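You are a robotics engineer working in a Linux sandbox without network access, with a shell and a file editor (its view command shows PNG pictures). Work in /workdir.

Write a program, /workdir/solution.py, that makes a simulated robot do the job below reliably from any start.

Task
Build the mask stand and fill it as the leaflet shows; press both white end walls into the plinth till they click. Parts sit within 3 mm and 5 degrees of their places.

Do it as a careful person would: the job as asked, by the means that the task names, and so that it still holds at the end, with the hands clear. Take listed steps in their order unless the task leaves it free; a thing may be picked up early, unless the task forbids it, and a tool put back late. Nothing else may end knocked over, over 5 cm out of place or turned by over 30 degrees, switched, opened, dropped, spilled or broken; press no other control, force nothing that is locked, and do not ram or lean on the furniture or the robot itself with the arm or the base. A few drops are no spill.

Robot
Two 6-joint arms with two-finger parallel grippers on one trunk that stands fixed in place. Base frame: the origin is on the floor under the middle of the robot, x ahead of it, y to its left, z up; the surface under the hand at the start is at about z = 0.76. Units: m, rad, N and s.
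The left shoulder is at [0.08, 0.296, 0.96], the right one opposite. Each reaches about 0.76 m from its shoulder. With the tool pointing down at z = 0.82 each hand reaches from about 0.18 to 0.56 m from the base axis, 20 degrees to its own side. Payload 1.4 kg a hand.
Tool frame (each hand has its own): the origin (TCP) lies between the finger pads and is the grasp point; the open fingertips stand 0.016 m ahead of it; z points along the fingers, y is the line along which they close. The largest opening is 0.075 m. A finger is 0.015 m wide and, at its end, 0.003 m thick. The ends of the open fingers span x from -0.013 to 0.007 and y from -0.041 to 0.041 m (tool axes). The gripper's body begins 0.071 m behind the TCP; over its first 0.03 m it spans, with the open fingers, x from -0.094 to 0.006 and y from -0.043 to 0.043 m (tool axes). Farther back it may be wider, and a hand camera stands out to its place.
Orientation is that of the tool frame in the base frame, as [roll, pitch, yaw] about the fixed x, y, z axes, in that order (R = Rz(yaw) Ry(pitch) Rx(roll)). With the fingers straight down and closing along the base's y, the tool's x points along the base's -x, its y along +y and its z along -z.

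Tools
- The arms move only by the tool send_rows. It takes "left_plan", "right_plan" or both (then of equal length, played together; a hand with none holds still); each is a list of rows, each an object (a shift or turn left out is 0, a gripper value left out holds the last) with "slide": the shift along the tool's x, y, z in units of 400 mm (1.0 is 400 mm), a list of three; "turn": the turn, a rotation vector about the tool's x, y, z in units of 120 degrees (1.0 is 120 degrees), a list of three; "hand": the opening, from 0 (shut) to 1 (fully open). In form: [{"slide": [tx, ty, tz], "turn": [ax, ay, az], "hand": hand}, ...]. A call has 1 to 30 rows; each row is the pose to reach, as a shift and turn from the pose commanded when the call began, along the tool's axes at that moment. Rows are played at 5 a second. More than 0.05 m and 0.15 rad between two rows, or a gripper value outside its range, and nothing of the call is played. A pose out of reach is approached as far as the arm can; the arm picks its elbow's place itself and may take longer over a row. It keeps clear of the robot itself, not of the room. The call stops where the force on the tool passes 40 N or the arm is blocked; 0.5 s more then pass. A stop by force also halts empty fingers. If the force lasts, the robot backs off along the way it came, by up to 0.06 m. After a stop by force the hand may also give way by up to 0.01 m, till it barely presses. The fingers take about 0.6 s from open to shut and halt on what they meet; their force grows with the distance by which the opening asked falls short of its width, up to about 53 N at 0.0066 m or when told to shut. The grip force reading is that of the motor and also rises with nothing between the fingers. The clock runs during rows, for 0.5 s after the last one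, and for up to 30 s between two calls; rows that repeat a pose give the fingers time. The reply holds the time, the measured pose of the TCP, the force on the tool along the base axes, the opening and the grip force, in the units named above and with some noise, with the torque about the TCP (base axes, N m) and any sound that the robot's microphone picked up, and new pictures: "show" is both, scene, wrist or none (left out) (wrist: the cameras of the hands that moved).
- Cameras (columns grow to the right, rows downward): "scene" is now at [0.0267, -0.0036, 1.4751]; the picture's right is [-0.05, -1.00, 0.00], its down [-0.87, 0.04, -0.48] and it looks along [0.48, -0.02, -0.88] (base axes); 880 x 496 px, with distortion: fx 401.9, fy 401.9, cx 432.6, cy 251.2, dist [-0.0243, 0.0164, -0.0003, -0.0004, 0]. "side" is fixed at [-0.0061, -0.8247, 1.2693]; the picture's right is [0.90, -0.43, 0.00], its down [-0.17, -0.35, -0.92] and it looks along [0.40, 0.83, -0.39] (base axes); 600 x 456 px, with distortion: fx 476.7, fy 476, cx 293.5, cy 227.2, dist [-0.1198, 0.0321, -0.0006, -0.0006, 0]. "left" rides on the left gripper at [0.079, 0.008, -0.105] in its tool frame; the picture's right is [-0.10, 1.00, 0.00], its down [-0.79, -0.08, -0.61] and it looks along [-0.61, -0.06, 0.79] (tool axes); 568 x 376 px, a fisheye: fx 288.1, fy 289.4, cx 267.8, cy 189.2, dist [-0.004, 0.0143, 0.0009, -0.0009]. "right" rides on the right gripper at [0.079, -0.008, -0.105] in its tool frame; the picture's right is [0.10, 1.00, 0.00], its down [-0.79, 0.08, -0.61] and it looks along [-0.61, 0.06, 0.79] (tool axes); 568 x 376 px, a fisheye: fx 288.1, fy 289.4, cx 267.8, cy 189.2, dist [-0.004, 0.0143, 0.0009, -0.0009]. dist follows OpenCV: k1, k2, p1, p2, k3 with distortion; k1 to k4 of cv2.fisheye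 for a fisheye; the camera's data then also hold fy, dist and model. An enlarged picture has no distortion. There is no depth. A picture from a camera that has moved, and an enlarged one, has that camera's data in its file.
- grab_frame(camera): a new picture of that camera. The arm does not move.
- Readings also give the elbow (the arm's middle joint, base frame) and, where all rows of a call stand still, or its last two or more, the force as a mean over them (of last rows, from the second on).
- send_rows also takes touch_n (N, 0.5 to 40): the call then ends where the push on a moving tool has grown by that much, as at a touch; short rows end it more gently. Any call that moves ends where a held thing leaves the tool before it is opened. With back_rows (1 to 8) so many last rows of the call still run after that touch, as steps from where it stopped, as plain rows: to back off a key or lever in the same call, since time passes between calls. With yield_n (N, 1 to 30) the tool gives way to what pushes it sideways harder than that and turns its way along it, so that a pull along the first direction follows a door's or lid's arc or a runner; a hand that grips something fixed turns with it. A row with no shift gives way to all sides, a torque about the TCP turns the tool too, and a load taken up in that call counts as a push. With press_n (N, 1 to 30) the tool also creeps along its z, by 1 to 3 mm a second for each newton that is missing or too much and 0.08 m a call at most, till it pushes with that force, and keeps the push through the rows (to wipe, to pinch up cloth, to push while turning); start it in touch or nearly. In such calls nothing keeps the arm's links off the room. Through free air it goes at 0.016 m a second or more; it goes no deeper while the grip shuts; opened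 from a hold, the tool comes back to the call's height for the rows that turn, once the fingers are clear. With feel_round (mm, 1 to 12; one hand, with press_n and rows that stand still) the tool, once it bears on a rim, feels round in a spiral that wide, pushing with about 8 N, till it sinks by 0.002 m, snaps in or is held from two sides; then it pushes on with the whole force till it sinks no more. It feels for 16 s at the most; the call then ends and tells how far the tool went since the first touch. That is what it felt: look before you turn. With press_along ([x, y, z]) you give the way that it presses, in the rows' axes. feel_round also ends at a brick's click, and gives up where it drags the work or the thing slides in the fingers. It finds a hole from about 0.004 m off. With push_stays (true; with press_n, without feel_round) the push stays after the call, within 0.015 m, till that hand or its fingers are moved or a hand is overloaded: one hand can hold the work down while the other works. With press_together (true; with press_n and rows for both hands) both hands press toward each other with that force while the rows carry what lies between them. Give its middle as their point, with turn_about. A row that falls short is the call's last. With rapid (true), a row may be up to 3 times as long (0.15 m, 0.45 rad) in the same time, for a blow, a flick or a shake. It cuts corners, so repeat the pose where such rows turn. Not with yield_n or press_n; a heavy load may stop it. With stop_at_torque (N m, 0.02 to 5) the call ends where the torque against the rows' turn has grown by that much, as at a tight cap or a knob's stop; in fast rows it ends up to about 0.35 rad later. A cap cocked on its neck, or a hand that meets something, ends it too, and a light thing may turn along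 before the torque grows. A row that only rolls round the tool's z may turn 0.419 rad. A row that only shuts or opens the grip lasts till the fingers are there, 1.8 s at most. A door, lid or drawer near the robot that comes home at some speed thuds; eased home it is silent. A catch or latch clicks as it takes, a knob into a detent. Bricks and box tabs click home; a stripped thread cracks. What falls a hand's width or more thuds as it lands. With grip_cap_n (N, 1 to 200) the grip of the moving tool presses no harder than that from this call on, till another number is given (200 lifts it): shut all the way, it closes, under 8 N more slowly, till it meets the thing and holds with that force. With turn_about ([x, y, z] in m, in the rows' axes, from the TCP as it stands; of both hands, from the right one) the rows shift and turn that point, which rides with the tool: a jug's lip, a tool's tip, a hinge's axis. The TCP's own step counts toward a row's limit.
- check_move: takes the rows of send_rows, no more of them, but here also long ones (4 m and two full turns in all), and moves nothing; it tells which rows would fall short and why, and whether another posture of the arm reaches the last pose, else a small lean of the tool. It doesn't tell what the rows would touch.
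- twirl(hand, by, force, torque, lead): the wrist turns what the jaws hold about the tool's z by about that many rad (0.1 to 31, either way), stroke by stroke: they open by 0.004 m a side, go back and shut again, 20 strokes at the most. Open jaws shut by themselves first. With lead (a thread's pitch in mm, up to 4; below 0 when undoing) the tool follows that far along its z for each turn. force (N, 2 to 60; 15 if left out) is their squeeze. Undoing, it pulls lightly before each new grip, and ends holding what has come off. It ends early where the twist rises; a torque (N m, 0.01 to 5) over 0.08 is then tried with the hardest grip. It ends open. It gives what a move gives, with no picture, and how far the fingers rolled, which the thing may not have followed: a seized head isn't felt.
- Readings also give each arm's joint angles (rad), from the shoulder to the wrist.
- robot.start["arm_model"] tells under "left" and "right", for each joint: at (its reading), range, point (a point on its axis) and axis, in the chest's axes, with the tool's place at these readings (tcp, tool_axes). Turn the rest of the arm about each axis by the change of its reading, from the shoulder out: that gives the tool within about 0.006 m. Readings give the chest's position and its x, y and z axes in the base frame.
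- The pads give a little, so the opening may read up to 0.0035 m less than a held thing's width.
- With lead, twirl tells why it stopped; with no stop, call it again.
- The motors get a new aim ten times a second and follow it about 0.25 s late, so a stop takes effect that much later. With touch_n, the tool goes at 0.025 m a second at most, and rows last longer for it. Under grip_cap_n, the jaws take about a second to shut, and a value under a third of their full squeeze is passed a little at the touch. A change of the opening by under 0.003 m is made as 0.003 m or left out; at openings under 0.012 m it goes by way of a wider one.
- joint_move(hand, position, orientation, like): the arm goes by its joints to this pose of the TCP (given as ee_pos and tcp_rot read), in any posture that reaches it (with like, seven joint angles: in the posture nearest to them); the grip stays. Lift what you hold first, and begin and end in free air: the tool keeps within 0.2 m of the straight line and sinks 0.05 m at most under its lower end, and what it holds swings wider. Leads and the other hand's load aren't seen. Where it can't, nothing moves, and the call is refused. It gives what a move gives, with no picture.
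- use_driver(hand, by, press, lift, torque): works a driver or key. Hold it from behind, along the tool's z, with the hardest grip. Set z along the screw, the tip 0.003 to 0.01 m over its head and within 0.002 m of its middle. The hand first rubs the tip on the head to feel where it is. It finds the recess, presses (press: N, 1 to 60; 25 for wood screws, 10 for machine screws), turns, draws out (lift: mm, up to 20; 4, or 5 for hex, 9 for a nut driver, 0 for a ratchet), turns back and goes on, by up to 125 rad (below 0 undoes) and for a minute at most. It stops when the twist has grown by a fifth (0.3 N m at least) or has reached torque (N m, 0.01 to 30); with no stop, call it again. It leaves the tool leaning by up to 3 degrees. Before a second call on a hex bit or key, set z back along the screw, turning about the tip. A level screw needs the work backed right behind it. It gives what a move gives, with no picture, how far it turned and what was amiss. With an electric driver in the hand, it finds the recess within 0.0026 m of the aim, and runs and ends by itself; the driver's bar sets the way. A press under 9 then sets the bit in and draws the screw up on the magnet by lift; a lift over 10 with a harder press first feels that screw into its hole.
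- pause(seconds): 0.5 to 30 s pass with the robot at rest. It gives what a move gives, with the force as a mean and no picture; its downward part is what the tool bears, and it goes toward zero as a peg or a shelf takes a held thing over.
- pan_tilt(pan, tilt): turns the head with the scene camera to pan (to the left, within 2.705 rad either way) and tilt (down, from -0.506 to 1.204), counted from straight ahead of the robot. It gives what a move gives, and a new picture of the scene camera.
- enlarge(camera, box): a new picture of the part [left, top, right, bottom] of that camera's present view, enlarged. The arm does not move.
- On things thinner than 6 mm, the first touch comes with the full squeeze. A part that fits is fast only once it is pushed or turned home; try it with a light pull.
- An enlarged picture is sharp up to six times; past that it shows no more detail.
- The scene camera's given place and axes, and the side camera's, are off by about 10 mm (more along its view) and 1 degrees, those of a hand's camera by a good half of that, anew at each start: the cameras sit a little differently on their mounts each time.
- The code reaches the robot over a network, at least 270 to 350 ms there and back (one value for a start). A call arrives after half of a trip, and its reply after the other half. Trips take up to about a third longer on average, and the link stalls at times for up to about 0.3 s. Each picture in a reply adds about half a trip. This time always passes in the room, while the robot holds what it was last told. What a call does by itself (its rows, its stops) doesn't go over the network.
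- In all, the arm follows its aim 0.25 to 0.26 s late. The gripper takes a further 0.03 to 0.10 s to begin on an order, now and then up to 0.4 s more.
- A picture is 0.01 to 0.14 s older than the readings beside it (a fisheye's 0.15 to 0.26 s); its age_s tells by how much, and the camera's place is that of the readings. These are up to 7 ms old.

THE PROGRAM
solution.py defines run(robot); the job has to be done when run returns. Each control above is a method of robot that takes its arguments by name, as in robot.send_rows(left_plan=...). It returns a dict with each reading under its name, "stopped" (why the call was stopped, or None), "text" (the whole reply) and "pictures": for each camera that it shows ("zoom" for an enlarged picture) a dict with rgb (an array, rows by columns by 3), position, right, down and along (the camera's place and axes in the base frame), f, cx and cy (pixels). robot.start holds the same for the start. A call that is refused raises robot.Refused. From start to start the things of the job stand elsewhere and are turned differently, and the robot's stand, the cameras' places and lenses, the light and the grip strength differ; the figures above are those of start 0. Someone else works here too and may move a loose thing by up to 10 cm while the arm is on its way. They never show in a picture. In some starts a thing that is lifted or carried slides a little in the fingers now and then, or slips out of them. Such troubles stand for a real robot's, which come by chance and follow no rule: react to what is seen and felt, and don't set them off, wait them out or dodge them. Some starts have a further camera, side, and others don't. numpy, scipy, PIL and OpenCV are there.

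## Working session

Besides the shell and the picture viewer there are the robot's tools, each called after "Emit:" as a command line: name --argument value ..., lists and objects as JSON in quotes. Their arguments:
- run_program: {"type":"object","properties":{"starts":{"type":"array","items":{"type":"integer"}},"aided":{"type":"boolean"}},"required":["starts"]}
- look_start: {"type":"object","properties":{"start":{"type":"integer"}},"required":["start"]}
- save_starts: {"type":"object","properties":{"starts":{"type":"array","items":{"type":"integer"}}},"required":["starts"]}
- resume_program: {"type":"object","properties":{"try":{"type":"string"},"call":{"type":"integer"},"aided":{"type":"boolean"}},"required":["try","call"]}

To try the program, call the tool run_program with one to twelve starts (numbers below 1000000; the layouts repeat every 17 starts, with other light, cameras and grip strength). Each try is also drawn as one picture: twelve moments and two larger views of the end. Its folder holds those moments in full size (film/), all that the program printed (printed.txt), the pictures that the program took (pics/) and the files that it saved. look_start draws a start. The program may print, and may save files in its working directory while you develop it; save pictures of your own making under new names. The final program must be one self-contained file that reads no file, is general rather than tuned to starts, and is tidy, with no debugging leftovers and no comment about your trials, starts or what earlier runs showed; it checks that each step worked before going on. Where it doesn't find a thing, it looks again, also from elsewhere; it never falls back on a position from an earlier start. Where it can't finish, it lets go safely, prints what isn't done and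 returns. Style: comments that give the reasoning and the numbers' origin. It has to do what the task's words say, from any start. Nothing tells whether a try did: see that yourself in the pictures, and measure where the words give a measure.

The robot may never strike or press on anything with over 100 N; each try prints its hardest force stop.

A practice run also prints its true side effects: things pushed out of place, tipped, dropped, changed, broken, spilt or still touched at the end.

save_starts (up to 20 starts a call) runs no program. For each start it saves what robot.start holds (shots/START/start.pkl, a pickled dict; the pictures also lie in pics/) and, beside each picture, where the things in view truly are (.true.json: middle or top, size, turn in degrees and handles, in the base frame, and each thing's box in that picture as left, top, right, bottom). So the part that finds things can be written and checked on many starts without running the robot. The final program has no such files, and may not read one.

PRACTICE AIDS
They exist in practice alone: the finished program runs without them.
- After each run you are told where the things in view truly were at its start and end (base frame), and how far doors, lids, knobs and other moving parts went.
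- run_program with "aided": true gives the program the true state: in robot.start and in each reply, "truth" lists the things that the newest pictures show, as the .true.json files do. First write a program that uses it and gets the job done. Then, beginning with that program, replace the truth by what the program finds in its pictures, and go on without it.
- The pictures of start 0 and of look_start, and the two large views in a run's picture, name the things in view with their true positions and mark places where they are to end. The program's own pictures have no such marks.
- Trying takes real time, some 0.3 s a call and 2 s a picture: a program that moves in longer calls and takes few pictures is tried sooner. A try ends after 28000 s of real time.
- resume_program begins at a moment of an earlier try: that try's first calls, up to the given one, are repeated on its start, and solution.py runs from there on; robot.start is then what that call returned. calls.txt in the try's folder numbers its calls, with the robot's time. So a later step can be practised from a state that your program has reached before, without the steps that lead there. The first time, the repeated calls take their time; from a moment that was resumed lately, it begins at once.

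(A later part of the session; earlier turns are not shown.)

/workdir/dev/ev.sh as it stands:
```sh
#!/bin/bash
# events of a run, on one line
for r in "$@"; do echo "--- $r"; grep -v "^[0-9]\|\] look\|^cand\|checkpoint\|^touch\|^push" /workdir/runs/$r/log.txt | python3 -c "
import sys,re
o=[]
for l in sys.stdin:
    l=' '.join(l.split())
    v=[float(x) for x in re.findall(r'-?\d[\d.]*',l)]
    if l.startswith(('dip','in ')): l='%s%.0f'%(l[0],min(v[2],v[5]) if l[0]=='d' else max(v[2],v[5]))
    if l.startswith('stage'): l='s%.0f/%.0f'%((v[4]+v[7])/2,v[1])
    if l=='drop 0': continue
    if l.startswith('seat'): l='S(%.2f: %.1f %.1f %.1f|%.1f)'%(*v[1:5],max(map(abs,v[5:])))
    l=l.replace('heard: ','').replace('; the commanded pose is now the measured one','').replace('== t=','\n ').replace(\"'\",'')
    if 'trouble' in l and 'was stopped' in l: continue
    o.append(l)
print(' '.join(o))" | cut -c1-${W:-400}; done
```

Emit:
run_program --starts '[138,139,140,141,142,144,145,147,148,149,151,152]'

```text
start 138: the program ran to its end; ended at 1429 s after 572 calls; force stops 0; side effects: none; picture: runs/053_start138/film.png
truly, at the start (base frame, m): green panel middle [0.35, 0.267, 0.794], turned -90.0 degrees; orange panel middle [0.405, 0.267, 0.8], turned -90.0 degrees; blue panel middle [0.46, 0.268, 0.806], turned -90.0 degrees; yellow mask bundle middle [0.617, 0.044, 0.813], turned 60.0 degrees; blue mask bundle middle [0.603, 0.323, 0.817], turned -112.0 degrees; header rail middle [0.509, -0.284, 0.793], turned -179.0 degrees; grooved end wall middle [0.405, -0.16, 0.836], turned -90.0 degrees; grooved end wall middle [0.405, -0.245, 0.836], turned -90.0 degrees; wet wipe pack middle [0.384, 0.538, 0.785], turned -40.0 degrees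; travel wipe sachet middle [0.403, 0.588, 0.815], turned -78.0 degrees; kitchen scale tare button middle [0.604, -0.505, 0.779], slid to -0.0 (shut 0.0, open 0.002); mask stand plinth middle [0.425, 0.02, 0.782], turned -90.0 degrees; wet wipe pack middle [0.552, 0.559, 0.836], turned -7.0 degrees; grey parts board middle [0.465, 0.03, 0.773], turned -90.0 degrees; wet wipe pack middle [0.464, 0.609, 0.785], turned -37.0 degrees; packing card middle [0.55, -0.66, 0.76], turned -86.0 degrees
truly, at the end (base frame, m): green panel middle [0.377, 0.02, 0.816], turned -90.0 degrees; orange panel middle [0.425, 0.02, 0.822], turned -91.0 degrees; blue panel middle [0.472, 0.02, 0.828], turned -90.0 degrees; yellow mask bundle middle [0.401, 0.019, 0.835], turned 89.0 degrees; blue mask bundle middle [0.449, 0.02, 0.839], turned 89.0 degrees; header rail middle [0.425, 0.021, 0.911], turned -90.0 degrees; grooved end wall middle [0.424, -0.078, 0.844], turned -90.0 degrees; grooved end wall middle [0.425, 0.118, 0.844], turned -91.0 degrees; wet wipe pack middle [0.384, 0.538, 0.785], turned -40.0 degrees; travel wipe sachet middle [0.403, 0.588, 0.815], turned -78.0 degrees; wet wipe pack middle [0.464, 0.609, 0.785], turned -37.0 degrees; wet wipe pack middle [0.552, 0.559, 0.836], turned -7.0 degrees; travel wipe sachet middle [0.333, 0.716, 0.766], turned -126.0 degrees; travel wipe sachet middle [0.353, 0.747, 0.778], turned -114.0 degrees; wet wipe pack middle [0.547, 0.698, 0.834], turned -165.0 degrees; kitchen scale tare button middle [0.604, -0.505, 0.779], slid to -0.0 (shut 0.0, open 0.002)
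truly, parts that move: kitchen scale tare button slides from 0 (shut) to 2 (open) mm: -0 at the start, -0 to -0 on the way, -0 at the end
# end t=1429 real=2242 calls=572

start 139: the program ran to its end; ended at 1251 s after 471 calls; force stops 0; side effects: none; picture: runs/053_start139/film.png
truly, at the start (base frame, m): green panel middle [0.3, 0.267, 0.794], turned -90.0 degrees; orange panel middle [0.355, 0.267, 0.8], turned -90.0 degrees; blue panel middle [0.41, 0.267, 0.806], turned -90.0 degrees; yellow mask bundle middle [0.495, 0.056, 0.813], turned 75.0 degrees; blue mask bundle middle [0.558, 0.324, 0.817], turned -98.0 degrees; header rail middle [0.606, -0.063, 0.766], turned 85.0 degrees; grooved end wall middle [0.355, -0.16, 0.836], turned -90.0 degrees; grooved end wall middle [0.355, -0.245, 0.836], turned -90.0 degrees; mask stand plinth middle [0.375, 0.02, 0.782], turned -90.0 degrees; grey parts board middle [0.415, 0.03, 0.773], turned -90.0 degrees; wet wipe pack middle [0.334, 0.538, 0.785], turned -40.0 degrees; travel wipe sachet middle [0.353, 0.588, 0.815], turned -78.0 degrees; wet wipe pack middle [0.502, 0.559, 0.836], turned -7.0 degrees
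truly, at the end (base frame, m): green panel middle [0.328, 0.019, 0.816], turned -90.0 degrees; orange panel middle [0.375, 0.02, 0.822], turned -90.0 degrees; blue panel middle [0.422, 0.019, 0.828], turned -90.0 degrees; yellow mask bundle middle [0.351, 0.02, 0.835], turned 90.0 degrees; blue mask bundle middle [0.398, 0.019, 0.839], turned 90.0 degrees; header rail middle [0.375, 0.02, 0.911], turned -90.0 degrees; grooved end wall middle [0.375, 0.118, 0.844], turned -90.0 degrees; grooved end wall middle [0.375, -0.078, 0.844], turned -90.0 degrees; travel wipe sachet middle [0.353, 0.588, 0.815], turned -78.0 degrees; wet wipe pack middle [0.334, 0.538, 0.785], turned -40.0 degrees; wet wipe pack middle [0.502, 0.559, 0.836], turned -7.0 degrees; wet wipe pack middle [0.414, 0.609, 0.785], turned -37.0 degrees; travel wipe sachet middle [0.283, 0.716, 0.766], turned -126.0 degrees; kitchen scale tare button middle [0.554, -0.505, 0.779], slid to -0.0 (shut 0.0, open 0.002); wet wipe pack middle [0.497, 0.698, 0.834], turned -165.0 degrees; travel wipe sachet middle [0.303, 0.747, 0.778], turned -114.0 degrees
truly, parts that move: kitchen scale tare button slides from 0 (shut) to 2 (open) mm: -0 at the start, -0 to -0 on the way, -0 at the end
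# end t=1251 real=2038 calls=471

start 140: the program ran to its end; ended at 239 s after 62 calls; force stops 0; side effects: none; picture: runs/053_start140/film.png
truly, at the start (base frame, m): green panel middle [0.4, 0.267, 0.794], turned -90.0 degrees; orange panel middle [0.455, 0.267, 0.8], turned -90.0 degrees; blue panel middle [0.51, 0.267, 0.806], turned -90.0 degrees; yellow mask bundle middle [0.573, 0.265, 0.813], turned -90.0 degrees; blue mask bundle middle [0.653, 0.167, 0.817], turned 68.0 degrees; header rail middle [0.361, -0.144, 0.793], turned 91.0 degrees; grooved end wall middle [0.455, -0.16, 0.836], turned -90.0 degrees; grooved end wall middle [0.455, -0.245, 0.836], turned -90.0 degrees; wet wipe pack middle [0.434, 0.538, 0.785], turned -40.0 degrees; mask stand plinth middle [0.475, 0.02, 0.782], turned -90.0 degrees; travel wipe sachet middle [0.453, 0.588, 0.815], turned -78.0 degrees; grey parts board middle [0.515, 0.03, 0.773], turned -90.0 degrees; travel wipe sachet middle [0.383, 0.716, 0.766], turned -126.0 degrees; travel wipe sachet middle [0.403, 0.747, 0.778], turned -114.0 degrees; wet wipe pack middle [0.514, 0.609, 0.785], turned -37.0 degrees; wet wipe pack middle [0.602, 0.559, 0.836], turned -7.0 degrees
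truly, at the end (base frame, m): green panel middle [0.407, 0.359, 0.794], turned -92.0 degrees; orange panel middle [0.462, 0.357, 0.8], turned -92.0 degrees; blue panel middle [0.517, 0.356, 0.806], turned -92.0 degrees; yellow mask bundle middle [0.58, 0.356, 0.813], turned -92.0 degrees; blue mask bundle middle [0.656, 0.254, 0.817], turned 66.0 degrees; header rail middle [0.353, -0.05, 0.793], turned 89.0 degrees; grooved end wall middle [0.446, -0.055, 0.836], turned -92.0 degrees; grooved end wall middle [0.455, -0.244, 0.825], turned -90.0 degrees; wet wipe pack middle [0.431, 0.554, 0.785], turned -35.0 degrees; travel wipe sachet middle [0.451, 0.597, 0.815], turned -82.0 degrees; wet wipe pack middle [0.517, 0.615, 0.785], turned -35.0 degrees; travel wipe sachet middle [0.383, 0.716, 0.766], turned -126.0 degrees; wet wipe pack middle [0.602, 0.562, 0.835], turned -10.0 degrees; travel wipe sachet middle [0.403, 0.747, 0.778], turned -114.0 degrees; wet wipe pack middle [0.597, 0.699, 0.834], turned -166.0 degrees; wet wipe pack middle [0.564, 0.707, 0.785], turned -34.0 degrees
truly, parts that move: kitchen scale tare button slides from 0 (shut) to 2 (open) mm: -0 at the start, -0 to -0 on the way, -0 at the end
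Not finished: no hand gets a good grip on the left wall.
Not done: the left wall is not in its place.
Not done: the right wall is not in its place.
Not done: the blue panel is not in its place.
Not done: the orange panel is not in its place.
Not done: the green panel is not in its place.
Not done: the yellow bundle is not in its place.
Not done: the blue bundle is not in its place.
Not done: the header rail is not in its place.
Not done: not both walls were heard to click and stay so.
# end t=239 real=581 calls=62

start 141: the program ran to its end; ended at 1476 s after 558 calls; force stops 0; side effects: none; picture: runs/053_start141/film.png
truly, at the start (base frame, m): green panel middle [0.3, 0.217, 0.794], turned -90.0 degrees; orange panel middle [0.355, 0.217, 0.8], turned -90.0 degrees; blue panel middle [0.41, 0.217, 0.806], turned -90.0 degrees; yellow mask bundle middle [0.473, 0.215, 0.813], turned -90.0 degrees; blue mask bundle middle [0.62, 0.171, 0.782], turned -102.0 degrees; header rail middle [0.52, -0.23, 0.793], turned -90.0 degrees; grooved end wall middle [0.355, -0.21, 0.836], turned -90.0 degrees; grooved end wall middle [0.355, -0.295, 0.836], turned -90.0 degrees; mask stand plinth middle [0.375, -0.03, 0.782], turned -90.0 degrees; grey parts board middle [0.415, -0.02, 0.773], turned -90.0 degrees; wet wipe pack middle [0.334, 0.488, 0.785], turned -40.0 degrees; travel wipe sachet middle [0.353, 0.538, 0.815], turned -78.0 degrees; wet wipe pack middle [0.502, 0.509, 0.836], turned -7.0 degrees; wet wipe pack middle [0.414, 0.559, 0.785], turned -37.0 degrees; wet wipe pack middle [0.608, 0.462, 0.785], turned -4.0 degrees; wet wipe pack middle [0.592, 0.565, 0.876], turned -88.0 degrees
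truly, at the end (base frame, m): green panel middle [0.328, -0.031, 0.816], turned -90.0 degrees; orange panel middle [0.374, -0.031, 0.822], turned -90.0 degrees; blue panel middle [0.421, -0.031, 0.828], turned -90.0 degrees; yellow mask bundle middle [0.352, -0.031, 0.835], turned -90.0 degrees; blue mask bundle middle [0.398, -0.03, 0.839], turned 90.0 degrees; header rail middle [0.375, -0.03, 0.911], turned -90.0 degrees; grooved end wall middle [0.374, -0.128, 0.844], turned -90.0 degrees; grooved end wall middle [0.375, 0.068, 0.844], turned -90.0 degrees; travel wipe sachet middle [0.353, 0.538, 0.815], turned -78.0 degrees; wet wipe pack middle [0.334, 0.488, 0.785], turned -40.0 degrees; wet wipe pack middle [0.414, 0.559, 0.785], turned -37.0 degrees; wet wipe pack middle [0.502, 0.509, 0.836], turned -7.0 degrees; travel wipe sachet middle [0.283, 0.666, 0.766], turned -126.0 degrees; travel wipe sachet middle [0.303, 0.697, 0.778], turned -114.0 degrees; wet wipe pack middle [0.497, 0.648, 0.834], turned -165.0 degrees; wet wipe pack middle [0.464, 0.656, 0.785], turned -33.0 degrees
truly, parts that move: kitchen scale tare button slides from 0 (shut) to 2 (open) mm: -0 at the start, -0 to -0 on the way, -0 at the end
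# end t=1476 real=2238 calls=558

start 142: the program ran to its end; ended at 2083 s after 752 calls; force stops 0; side effects: none; picture: runs/053_start142/film.png
truly, at the start (base frame, m): green panel middle [0.35, 0.217, 0.794], turned -90.0 degrees; orange panel middle [0.405, 0.217, 0.8], turned -90.0 degrees; blue panel middle [0.46, 0.217, 0.806], turned -90.0 degrees; yellow mask bundle middle [0.527, 0.175, 0.813], turned 85.0 degrees; blue mask bundle middle [0.587, 0.215, 0.817], turned -90.0 degrees; header rail middle [0.553, -0.051, 0.793], turned -86.0 degrees; grooved end wall middle [0.405, -0.21, 0.836], turned -90.0 degrees; grooved end wall middle [0.405, -0.295, 0.836], turned -90.0 degrees; travel wipe sachet middle [0.403, 0.538, 0.815], turned -78.0 degrees; wet wipe pack middle [0.384, 0.488, 0.785], turned -40.0 degrees; mask stand plinth middle [0.425, -0.03, 0.782], turned -90.0 degrees; travel wipe sachet middle [0.333, 0.666, 0.766], turned -126.0 degrees; grey parts board middle [0.465, -0.02, 0.773], turned -90.0 degrees; travel wipe sachet middle [0.353, 0.697, 0.778], turned -114.0 degrees; wet wipe pack middle [0.464, 0.559, 0.785], turned -37.0 degrees; wet wipe pack middle [0.552, 0.509, 0.836], turned -7.0 degrees
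truly, at the end (base frame, m): green panel middle [0.384, -0.055, 0.816], turned -85.0 degrees; orange panel middle [0.431, -0.05, 0.822], turned -84.0 degrees; blue panel middle [0.478, -0.046, 0.828], turned -84.0 degrees; yellow mask bundle middle [0.408, -0.053, 0.835], turned 95.0 degrees; blue mask bundle middle [0.454, -0.049, 0.839], turned 95.0 degrees; header rail middle [0.431, -0.051, 0.911], turned -84.0 degrees; grooved end wall middle [0.421, 0.047, 0.844], turned -84.0 degrees; grooved end wall middle [0.441, -0.148, 0.844], turned -84.0 degrees; travel wipe sachet middle [0.403, 0.538, 0.815], turned -78.0 degrees; wet wipe pack middle [0.384, 0.488, 0.785], turned -40.0 degrees; wet wipe pack middle [0.464, 0.559, 0.785], turned -37.0 degrees; wet wipe pack middle [0.552, 0.509, 0.836], turned -7.0 degrees; travel wipe sachet middle [0.333, 0.666, 0.766], turned -126.0 degrees; travel wipe sachet middle [0.353, 0.697, 0.778], turned -114.0 degrees; wet wipe pack middle [0.547, 0.648, 0.834], turned -165.0 degrees; wet wipe pack middle [0.514, 0.656, 0.785], turned -33.0 degrees
truly, parts that move: kitchen scale tare button slides from 0 (shut) to 2 (open) mm: -0 at the start, -0 to -0 on the way, -0 at the end
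# end t=2083 real=3163 calls=752

start 144: the program ran to its end; ended at 1518 s after 574 calls; force stops 0; side effects: none; picture: runs/053_start144/film.png
truly, at the start (base frame, m): green panel middle [0.35, 0.167, 0.794], turned -90.0 degrees; orange panel middle [0.405, 0.167, 0.8], turned -90.0 degrees; blue panel middle [0.46, 0.167, 0.806], turned -90.0 degrees; yellow mask bundle middle [0.54, 0.211, 0.813], turned -91.0 degrees; blue mask bundle middle [0.609, 0.068, 0.817], turned -106.0 degrees; header rail middle [0.653, -0.268, 0.766], turned 87.0 degrees; grooved end wall middle [0.405, -0.26, 0.836], turned -90.0 degrees; grooved end wall middle [0.405, -0.345, 0.836], turned -90.0 degrees; mask stand plinth middle [0.425, -0.08, 0.782], turned -90.0 degrees; travel wipe sachet middle [0.403, 0.488, 0.815], turned -78.0 degrees; wet wipe pack middle [0.384, 0.438, 0.785], turned -40.0 degrees; grey parts board middle [0.465, -0.07, 0.773], turned -90.0 degrees; travel wipe sachet middle [0.333, 0.616, 0.766], turned -126.0 degrees; wet wipe pack middle [0.464, 0.509, 0.785], turned -37.0 degrees; travel wipe sachet middle [0.353, 0.647, 0.778], turned -114.0 degrees; wet wipe pack middle [0.552, 0.459, 0.836], turned -7.0 degrees
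truly, at the end (base frame, m): green panel middle [0.378, -0.081, 0.816], turned -90.0 degrees; orange panel middle [0.425, -0.081, 0.822], turned -90.0 degrees; blue panel middle [0.472, -0.08, 0.828], turned -90.0 degrees; yellow mask bundle middle [0.403, -0.081, 0.835], turned -90.0 degrees; blue mask bundle middle [0.448, -0.08, 0.839], turned -90.0 degrees; header rail middle [0.425, -0.081, 0.911], turned 90.0 degrees; grooved end wall middle [0.425, -0.178, 0.844], turned -90.0 degrees; grooved end wall middle [0.425, 0.018, 0.844], turned -90.0 degrees; travel wipe sachet middle [0.403, 0.488, 0.815], turned -78.0 degrees; wet wipe pack middle [0.384, 0.438, 0.785], turned -40.0 degrees; travel wipe sachet middle [0.333, 0.616, 0.766], turned -126.0 degrees; wet wipe pack middle [0.464, 0.509, 0.785], turned -37.0 degrees; travel wipe sachet middle [0.353, 0.647, 0.778], turned -114.0 degrees; wet wipe pack middle [0.552, 0.459, 0.836], turned -7.0 degrees; wet wipe pack middle [0.547, 0.598, 0.834], turned -165.0 degrees; wet wipe pack middle [0.514, 0.606, 0.785], turned -33.0 degrees
truly, parts that move: kitchen scale tare button slides from 0 (shut) to 2 (open) mm: -0 at the start, -0 to -0 on the way, -0 at the end
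# end t=1518 real=2244 calls=574

start 145: the program ran to its end; ended at 1537 s after 601 calls; force stops 0; side effects: none; picture: runs/053_start145/film.png
truly, at the start (base frame, m): green panel middle [0.35, 0.117, 0.794], turned -90.0 degrees; orange panel middle [0.405, 0.117, 0.8], turned -90.0 degrees; blue panel middle [0.46, 0.117, 0.806], turned -90.0 degrees; yellow mask bundle middle [0.603, -0.12, 0.813], turned 92.0 degrees; blue mask bundle middle [0.612, 0.089, 0.817], turned 71.0 degrees; header rail middle [0.541, -0.28, 0.793], turned -94.0 degrees; grooved end wall middle [0.405, -0.31, 0.836], turned -90.0 degrees; grooved end wall middle [0.405, -0.395, 0.836], turned -90.0 degrees; travel wipe sachet middle [0.403, 0.438, 0.815], turned -78.0 degrees; wet wipe pack middle [0.384, 0.388, 0.785], turned -40.0 degrees; mask stand plinth middle [0.425, -0.13, 0.782], turned -90.0 degrees; travel wipe sachet middle [0.333, 0.566, 0.766], turned -126.0 degrees; travel wipe sachet middle [0.353, 0.597, 0.778], turned -114.0 degrees; grey parts board middle [0.465, -0.12, 0.773], turned -90.0 degrees; wet wipe pack middle [0.464, 0.459, 0.785], turned -37.0 degrees; wet wipe pack middle [0.552, 0.409, 0.836], turned -7.0 degrees
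truly, at the end (base frame, m): green panel middle [0.378, -0.13, 0.816], turned -90.0 degrees; orange panel middle [0.425, -0.131, 0.822], turned -90.0 degrees; blue panel middle [0.473, -0.131, 0.828], turned -90.0 degrees; yellow mask bundle middle [0.402, -0.13, 0.835], turned 90.0 degrees; blue mask bundle middle [0.449, -0.131, 0.839], turned 89.0 degrees; header rail middle [0.426, -0.13, 0.911], turned -90.0 degrees; grooved end wall middle [0.426, -0.032, 0.844], turned -90.0 degrees; grooved end wall middle [0.425, -0.228, 0.844], turned -90.0 degrees; travel wipe sachet middle [0.403, 0.438, 0.815], turned -78.0 degrees; wet wipe pack middle [0.384, 0.388, 0.785], turned -40.0 degrees; travel wipe sachet middle [0.333, 0.566, 0.766], turned -126.0 degrees; travel wipe sachet middle [0.353, 0.597, 0.778], turned -114.0 degrees; wet wipe pack middle [0.464, 0.459, 0.785], turned -37.0 degrees; wet wipe pack middle [0.547, 0.548, 0.834], turned -165.0 degrees; wet wipe pack middle [0.552, 0.409, 0.836], turned -7.0 degrees; wet wipe pack middle [0.514, 0.556, 0.785], turned -33.0 degrees
truly, parts that move: kitchen scale tare button slides from 0 (shut) to 2 (open) mm: -0 at the start, -0 to -0 on the way, -0 at the end
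# end t=1536 real=2314 calls=601

start 147: the program ran to its end; ended at 1703 s after 620 calls; force stops 0; side effects: none; picture: runs/053_start147/film.png
truly, at the start (base frame, m): green panel middle [0.4, 0.167, 0.794], turned -90.0 degrees; orange panel middle [0.455, 0.167, 0.8], turned -90.0 degrees; blue panel middle [0.51, 0.167, 0.806], turned -90.0 degrees; yellow mask bundle middle [0.576, 0.219, 0.813], turned 97.0 degrees; blue mask bundle middle [0.637, 0.165, 0.817], turned -90.0 degrees; header rail middle [0.697, -0.185, 0.773], turned 106.0 degrees; grooved end wall middle [0.455, -0.26, 0.836], turned -90.0 degrees; grooved end wall middle [0.455, -0.345, 0.836], turned -90.0 degrees; travel wipe sachet middle [0.453, 0.488, 0.815], turned -78.0 degrees; mask stand plinth middle [0.475, -0.08, 0.782], turned -90.0 degrees; wet wipe pack middle [0.434, 0.438, 0.785], turned -40.0 degrees; travel wipe sachet middle [0.383, 0.616, 0.766], turned -126.0 degrees; grey parts board middle [0.515, -0.07, 0.773], turned -90.0 degrees; travel wipe sachet middle [0.403, 0.647, 0.778], turned -114.0 degrees; wet wipe pack middle [0.514, 0.509, 0.785], turned -37.0 degrees; wet wipe pack middle [0.602, 0.459, 0.836], turned -7.0 degrees
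truly, at the end (base frame, m): green panel middle [0.428, -0.076, 0.816], turned -94.0 degrees; orange panel middle [0.476, -0.079, 0.822], turned -94.0 degrees; blue panel middle [0.522, -0.082, 0.828], turned -94.0 degrees; yellow mask bundle middle [0.451, -0.077, 0.835], turned 86.0 degrees; blue mask bundle middle [0.499, -0.08, 0.839], turned -94.0 degrees; header rail middle [0.476, -0.078, 0.911], turned 86.0 degrees; grooved end wall middle [0.482, 0.019, 0.844], turned -94.0 degrees; grooved end wall middle [0.469, -0.176, 0.844], turned -94.0 degrees; travel wipe sachet middle [0.453, 0.488, 0.815], turned -78.0 degrees; wet wipe pack middle [0.434, 0.438, 0.785], turned -40.0 degrees; travel wipe sachet middle [0.383, 0.616, 0.766], turned -126.0 degrees; travel wipe sachet middle [0.403, 0.647, 0.778], turned -114.0 degrees; wet wipe pack middle [0.514, 0.509, 0.785], turned -37.0 degrees; wet wipe pack middle [0.602, 0.459, 0.836], turned -7.0 degrees; wet wipe pack middle [0.597, 0.598, 0.834], turned -165.0 degrees; wet wipe pack middle [0.564, 0.606, 0.785], turned -33.0 degrees
truly, parts that move: kitchen scale tare button slides from 0 (shut) to 2 (open) mm: -0 at the start, -0 to -0 on the way, -0 at the end
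# end t=1703 real=2562 calls=620

start 148: the program ran to its end; ended at 496 s after 163 calls; force stops 0; side effects: none; picture: runs/053_start148/film.png
truly, at the start (base frame, m): green panel middle [0.3, 0.217, 0.794], turned -90.0 degrees; orange panel middle [0.355, 0.217, 0.8], turned -90.0 degrees; blue panel middle [0.41, 0.217, 0.806], turned -90.0 degrees; yellow mask bundle middle [0.612, 0.021, 0.784], turned -91.0 degrees; blue mask bundle middle [0.499, 0.218, 0.817], turned -111.0 degrees; header rail middle [0.607, -0.221, 0.766], turned 85.0 degrees; grooved end wall middle [0.355, -0.21, 0.836], turned -90.0 degrees; grooved end wall middle [0.355, -0.295, 0.836], turned -90.0 degrees; mask stand plinth middle [0.375, -0.03, 0.782], turned -90.0 degrees; grey parts board middle [0.415, -0.02, 0.773], turned -90.0 degrees; wet wipe pack middle [0.334, 0.488, 0.785], turned -40.0 degrees; travel wipe sachet middle [0.353, 0.538, 0.815], turned -78.0 degrees; wet wipe pack middle [0.502, 0.509, 0.836], turned -7.0 degrees
truly, at the end (base frame, m): green panel middle [0.299, 0.304, 0.794], turned -90.0 degrees; orange panel middle [0.354, 0.304, 0.8], turned -90.0 degrees; blue panel middle [0.409, 0.304, 0.806], turned -90.0 degrees; yellow mask bundle middle [0.566, 0.105, 0.813], turned -90.0 degrees; blue mask bundle middle [0.498, 0.303, 0.817], turned -111.0 degrees; header rail middle [0.607, -0.221, 0.766], turned 85.0 degrees; grooved end wall middle [0.353, -0.116, 0.836], turned -90.0 degrees; grooved end wall middle [0.375, 0.15, 0.845], turned 89.0 degrees; travel wipe sachet middle [0.352, 0.542, 0.815], turned -81.0 degrees; wet wipe pack middle [0.335, 0.495, 0.785], turned -37.0 degrees; wet wipe pack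 middle [0.415, 0.56, 0.785], turned -37.0 degrees; wet wipe pack middle [0.502, 0.509, 0.835], turned -7.0 degrees; travel wipe sachet middle [0.283, 0.666, 0.766], turned -126.0 degrees; travel wipe sachet middle [0.303, 0.697, 0.778], turned -114.0 degrees; wet wipe pack middle [0.497, 0.648, 0.834], turned -166.0 degrees; wet wipe pack middle [0.464, 0.656, 0.785], turned -33.0 degrees
truly, parts that move: kitchen scale tare button slides from 0 (shut) to 2 (open) mm: -0 at the start, -0 to -0 on the way, -0 at the end
Not finished: no hand can take the right wall to its place.
Not done: the right wall is not in its place.
Not done: the blue panel is not in its place.
Not done: the orange panel is not in its place.
Not done: the green panel is not in its place.
Not done: the yellow bundle is not in its place.
Not done: the blue bundle is not in its place.
Not done: the header rail is not in its place.
Not done: not both walls were heard to click and stay so.
# end t=496 real=1054 calls=163

start 149: the program ran to its end; ended at 1202 s after 456 calls; force stops 0; side effects: none; picture: runs/053_start149/film.png
truly, at the start (base frame, m): green panel middle [0.25, 0.267, 0.794], turned -90.0 degrees; orange panel middle [0.305, 0.267, 0.8], turned -90.0 degrees; blue panel middle [0.36, 0.267, 0.806], turned -90.0 degrees; yellow mask bundle middle [0.447, 0.244, 0.813], turned 69.0 degrees; blue mask bundle middle [0.57, 0.271, 0.79], turned 87.0 degrees; header rail middle [0.413, -0.248, 0.793], turned 92.0 degrees; grooved end wall middle [0.305, -0.16, 0.836], turned -90.0 degrees; grooved end wall middle [0.305, -0.245, 0.836], turned -90.0 degrees; mask stand plinth middle [0.325, 0.02, 0.782], turned -90.0 degrees; grey parts board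 middle [0.365, 0.03, 0.773], turned -90.0 degrees; wet wipe pack middle [0.284, 0.538, 0.785], turned -40.0 degrees; wet wipe pack middle [0.452, 0.559, 0.836], turned -7.0 degrees; travel wipe sachet middle [0.303, 0.588, 0.815], turned -78.0 degrees; wet wipe pack middle [0.364, 0.609, 0.785], turned -37.0 degrees; wet wipe pack middle [0.558, 0.512, 0.785], turned -4.0 degrees; wet wipe pack middle [0.542, 0.615, 0.876], turned -88.0 degrees
truly, at the end (base frame, m): green panel middle [0.278, 0.02, 0.816], turned -90.0 degrees; orange panel middle [0.325, 0.02, 0.822], turned -90.0 degrees; blue panel middle [0.372, 0.02, 0.828], turned -90.0 degrees; yellow mask bundle middle [0.302, 0.021, 0.835], turned -91.0 degrees; blue mask bundle middle [0.348, 0.021, 0.839], turned 90.0 degrees; header rail middle [0.325, 0.02, 0.911], turned 90.0 degrees; grooved end wall middle [0.325, -0.078, 0.844], turned -90.0 degrees; grooved end wall middle [0.325, 0.118, 0.844], turned -90.0 degrees; travel wipe sachet middle [0.303, 0.588, 0.815], turned -78.0 degrees; wet wipe pack middle [0.284, 0.538, 0.785], turned -40.0 degrees; wet wipe pack middle [0.452, 0.559, 0.836], turned -7.0 degrees; wet wipe pack middle [0.364, 0.609, 0.785], turned -37.0 degrees; kitchen scale tare button middle [0.504, -0.505, 0.779], slid to -0.0 (shut 0.0, open 0.002); wet wipe pack middle [0.542, 0.615, 0.876], turned -88.0 degrees; wet wipe pack middle [0.447, 0.698, 0.834], turned -165.0 degrees; travel wipe sachet middle [0.233, 0.716, 0.766], turned -126.0 degrees
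truly, parts that move: kitchen scale tare button slides from 0 (shut) to 2 (open) mm: -0 at the start, -0 to -0 on the way, -0 at the end
# end t=1202 real=2062 calls=456

start 151: the program ran to its end; ended at 1482 s after 541 calls; force stops 1, the hardest at 40 N; side effects: none; picture: runs/053_start151/film.png
truly, at the start (base frame, m): green panel middle [0.4, 0.317, 0.794], turned -90.0 degrees; orange panel middle [0.455, 0.317, 0.8], turned -90.0 degrees; blue panel middle [0.51, 0.317, 0.806], turned -90.0 degrees; yellow mask bundle middle [0.708, 0.13, 0.789], turned -90.0 degrees; blue mask bundle middle [0.654, 0.405, 0.817], turned -85.0 degrees; header rail middle [0.535, -0.258, 0.793], turned -14.0 degrees; grooved end wall middle [0.455, -0.11, 0.836], turned -90.0 degrees; grooved end wall middle [0.455, -0.195, 0.836], turned -90.0 degrees; wet wipe pack middle [0.434, 0.588, 0.785], turned -40.0 degrees; travel wipe sachet middle [0.453, 0.638, 0.815], turned -78.0 degrees; mask stand plinth middle [0.475, 0.07, 0.782], turned -90.0 degrees; grey parts board middle [0.515, 0.08, 0.773], turned -90.0 degrees; wet wipe pack middle [0.602, 0.609, 0.836], turned -7.0 degrees; kitchen scale tare button middle [0.654, -0.455, 0.779], slid to -0.0 (shut 0.0, open 0.002); wet wipe pack middle [0.514, 0.659, 0.785], turned -37.0 degrees; packing card middle [0.6, -0.61, 0.76], turned -86.0 degrees
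truly, at the end (base frame, m): green panel middle [0.415, 0.077, 0.816], turned -104.0 degrees; orange panel middle [0.461, 0.065, 0.822], turned -104.0 degrees; blue panel middle [0.505, 0.053, 0.828], turned -104.0 degrees; yellow mask bundle middle [0.711, 0.131, 0.776], turned -90.0 degrees; blue mask bundle middle [0.484, 0.059, 0.839], turned 76.0 degrees; header rail middle [0.534, -0.258, 0.793], turned -14.0 degrees; grooved end wall middle [0.437, -0.03, 0.844], turned -104.0 degrees; grooved end wall middle [0.484, 0.161, 0.844], turned -104.0 degrees; wet wipe pack middle [0.434, 0.588, 0.785], turned -40.0 degrees; travel wipe sachet middle [0.453, 0.638, 0.815], turned -78.0 degrees; wet wipe pack middle [0.514, 0.659, 0.785], turned -37.0 degrees; wet wipe pack middle [0.602, 0.609, 0.836], turned -7.0 degrees; travel wipe sachet middle [0.383, 0.766, 0.766], turned -126.0 degrees; travel wipe sachet middle [0.403, 0.797, 0.778], turned -114.0 degrees; packing card middle [0.6, -0.61, 0.76], turned -86.0 degrees
truly, parts that move: kitchen scale tare button slides from 0 (shut) to 2 (open) mm: -0 at the start, -0 to -0 on the way, -0 at the end
Not finished: no hand can get at the lying yellow bundle.
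Not done: the yellow bundle is not in its place.
Not done: the header rail is not in its place.
# end t=1482 real=2452 calls=541

start 152: the program ran to its end; ended at 1674 s after 616 calls; force stops 0; side effects: none; picture: runs/053_start152/film.png
truly, at the start (base frame, m): green panel middle [0.25, 0.317, 0.794], turned -90.0 degrees; orange panel middle [0.305, 0.317, 0.8], turned -90.0 degrees; blue panel middle [0.36, 0.317, 0.806], turned -90.0 degrees; yellow mask bundle middle [0.423, 0.315, 0.813], turned -90.0 degrees; blue mask bundle middle [0.589, 0.372, 0.782], turned -114.0 degrees; header rail middle [0.562, -0.152, 0.766], turned 82.0 degrees; grooved end wall middle [0.305, -0.11, 0.836], turned -90.0 degrees; grooved end wall middle [0.305, -0.195, 0.836], turned -90.0 degrees; mask stand plinth middle [0.325, 0.07, 0.782], turned -90.0 degrees; grey parts board middle [0.365, 0.08, 0.773], turned -90.0 degrees; wet wipe pack middle [0.284, 0.588, 0.785], turned -40.0 degrees; travel wipe sachet middle [0.303, 0.638, 0.815], turned -78.0 degrees; wet wipe pack middle [0.452, 0.609, 0.836], turned -7.0 degrees; wet wipe pack middle [0.364, 0.659, 0.785], turned -37.0 degrees; wet wipe pack middle [0.558, 0.562, 0.785], turned -4.0 degrees; wet wipe pack middle [0.542, 0.665, 0.876], turned -87.0 degrees
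truly, at the end (base frame, m): green panel middle [0.263, 0.078, 0.816], turned -103.0 degrees; orange panel middle [0.309, 0.067, 0.822], turned -103.0 degrees; blue panel middle [0.354, 0.056, 0.828], turned -103.0 degrees; yellow mask bundle middle [0.286, 0.073, 0.835], turned 77.0 degrees; blue mask bundle middle [0.332, 0.062, 0.839], turned 77.0 degrees; header rail middle [0.309, 0.067, 0.911], turned -103.0 degrees; grooved end wall middle [0.287, -0.029, 0.844], turned -103.0 degrees; grooved end wall middle [0.331, 0.162, 0.844], turned 77.0 degrees; wet wipe pack middle [0.284, 0.588, 0.785], turned -40.0 degrees; travel wipe sachet middle [0.303, 0.638, 0.815], turned -78.0 degrees; wet wipe pack middle [0.452, 0.609, 0.836], turned -7.0 degrees; wet wipe pack middle [0.364, 0.659, 0.785], turned -37.0 degrees; kitchen scale tare button middle [0.504, -0.455, 0.779], slid to -0.0 (shut 0.0, open 0.002); packing card middle [0.45, -0.61, 0.76], turned -86.0 degrees; wet wipe pack middle [0.542, 0.665, 0.876], turned -87.0 degrees; wet wipe pack middle [0.447, 0.748, 0.834], turned -165.0 degrees
truly, parts that move: kitchen scale tare button slides from 0 (shut) to 2 (open) mm: -0 at the start, -0 to -0 on the way, -0 at the end
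# end t=1674 real=2520 calls=616
```

```bash
cd /workdir/dev; W=1200 ./ev.sh 053_start140 053_start148; grep -n "trouble" ../runs/053_start140/log.txt | head -30
```

```text
--- 053_start140

 68 [left wall] 
 77 [left wall] plan left wall 2.1 [30] stopped in row 21 (right hand): the arm was blocked 
 121 [left wall] stale plinth 169 0.3254437869822485 stale blue panel 60 0.4666666666666667 stale orange panel 56 0.42857142857142855 stale green panel 54 0.5740740740740741 stale yellow bundle 71 0.49295774647887325 stale blue bundle 98 0.24489795918367346 stale header rail 120 0.5916666666666667 trouble no hand gets a good grip on the left wall 
 163 [left wall] trouble no hand gets a good grip on the left wall 
 175 [left wall] trouble no hand gets a good grip on the left wall 
 188 [left wall] trouble no hand gets a good grip on the left wall 
 201 [left wall] trouble no hand gets a good grip on the left wall Not finished: no hand gets a good grip on the left wall. Not done: the left wall is not in its place. Not done: the right wall is not in its place. Not done: the blue panel is not in its place. Not done: the orange panel is not in its place. Not done: the green panel is not in its place. Not done: the yellow bundle is not in its place. Not done: the blue bundle is not in its place. Not done: the header rail is not in its place. Not done: not both walls were heard to click and stay so. # end t=239 real=581 calls=62
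--- 053_start148

 72 [left wall] lying [ 1.3 -33.27 -9.62 5.88 116.65 -11.45] [ 0.98 -0.03 0.2 ] stroker left 4.3 [ 0.3 -0.76 -0.57] [ 0.28 0.64 -0.71] lying [ 2.36 -33.27 -11.04 5.72 116.69 -11.11] [ 0.98 -0.02 0.21] start [-0.14 -1.3 4.18] start [-1.19 0.06 -1.19] end [-20.91 11.08 -42.14] 
 119 [left wall] lying [ -0. -34.39 -10.27 0.62 115.61 -10.97] [ 1. -0. 0.] stroker left 5.7 [ 0.28 -0.71 -0.64] [ 0.26 0.7 -0.66] lying [ -0.02 -34.36 -10.67 0.45 115.64 -11.07] [ 1. -0. 0.01] start [ 1.47 -1.41 9.19] start [ 0.82 -0.48 0.14] end [ 6.18 1.74 -2.93] sized 414 0.86 short 20.9 [ 11.61 117.29 -4.86 11.71 -32.71 -4.65] [-6.36 0.16 88.03] sized 295 0.96 short -1.3 [ 13.2 117.47 -0.04 13.44 -32.53 -0.25] [-5.91 -1.91 88.67] 
 179 [left wall] 
 187 [left wall] plan left wall 1.1 [63] stopped in row 30 (right hand): the arm was blocked 
 235 [left wall] stale plinth 182 0.37362637362637363 stale blue panel 66 0.5757575757575758 stale orange panel 65 0.4461538461538462 stale green panel 62 0.5967741935483871 stale yellow bundle 99 0.36363636363636365 stale blue bundle 100 0.27 handover right [ 0.39 -0.01 1.08] [ 0.12 -0.98 0.13] [ 0. -0. 22.] handover left [0.47 0.14 1.01] [ 0.48 -0.86 -0.17] [ 0. -15. 108.] skid -0.35 6 d-7 i-6 s3/1 S(0.93: -0.3 0.2 2.1|0.2) 
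 448 [right wall] plan right wall inf trouble no hand can take the right wall to its place 
 457 [right wall] plan right wall inf trouble no hand can take the right wall to its place 
 464 [right wall] plan right wall inf trouble no hand can take the right wall to its place 
 472 [right wall] plan right wall inf trouble no hand can take the right wall to its place 
 480 [right wall] plan right wall inf trouble no hand can take the right wall to its place 
 488 [right wall] plan right wall inf trouble no hand can take the right wall to its place Not finished: no hand can take the right wall to its place. Not done: the right wall is not in its place. Not done: the blue panel is not in its place. Not done: the orange panel is not in its place. Not done: the green panel is not in its place. Not done: the yellow bundle is not in its place. Not done: the blue bundle is not in its place. Not done: the header rail is not in its place. Not done: not both walls were heard to click and stay so. # end t=496 real=1054 calls=163
52:trouble the right arm was stopped: stopped in row 21 (right hand): the arm was blocked; the commanded pose is now the measured one
74:trouble no hand gets a good grip on the left wall
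77:trouble no hand gets a good grip on the left wall
80:trouble no hand gets a good grip on the left wall
83:trouble no hand gets a good grip on the left wall
86:trouble no hand gets a good grip on the left wall
```

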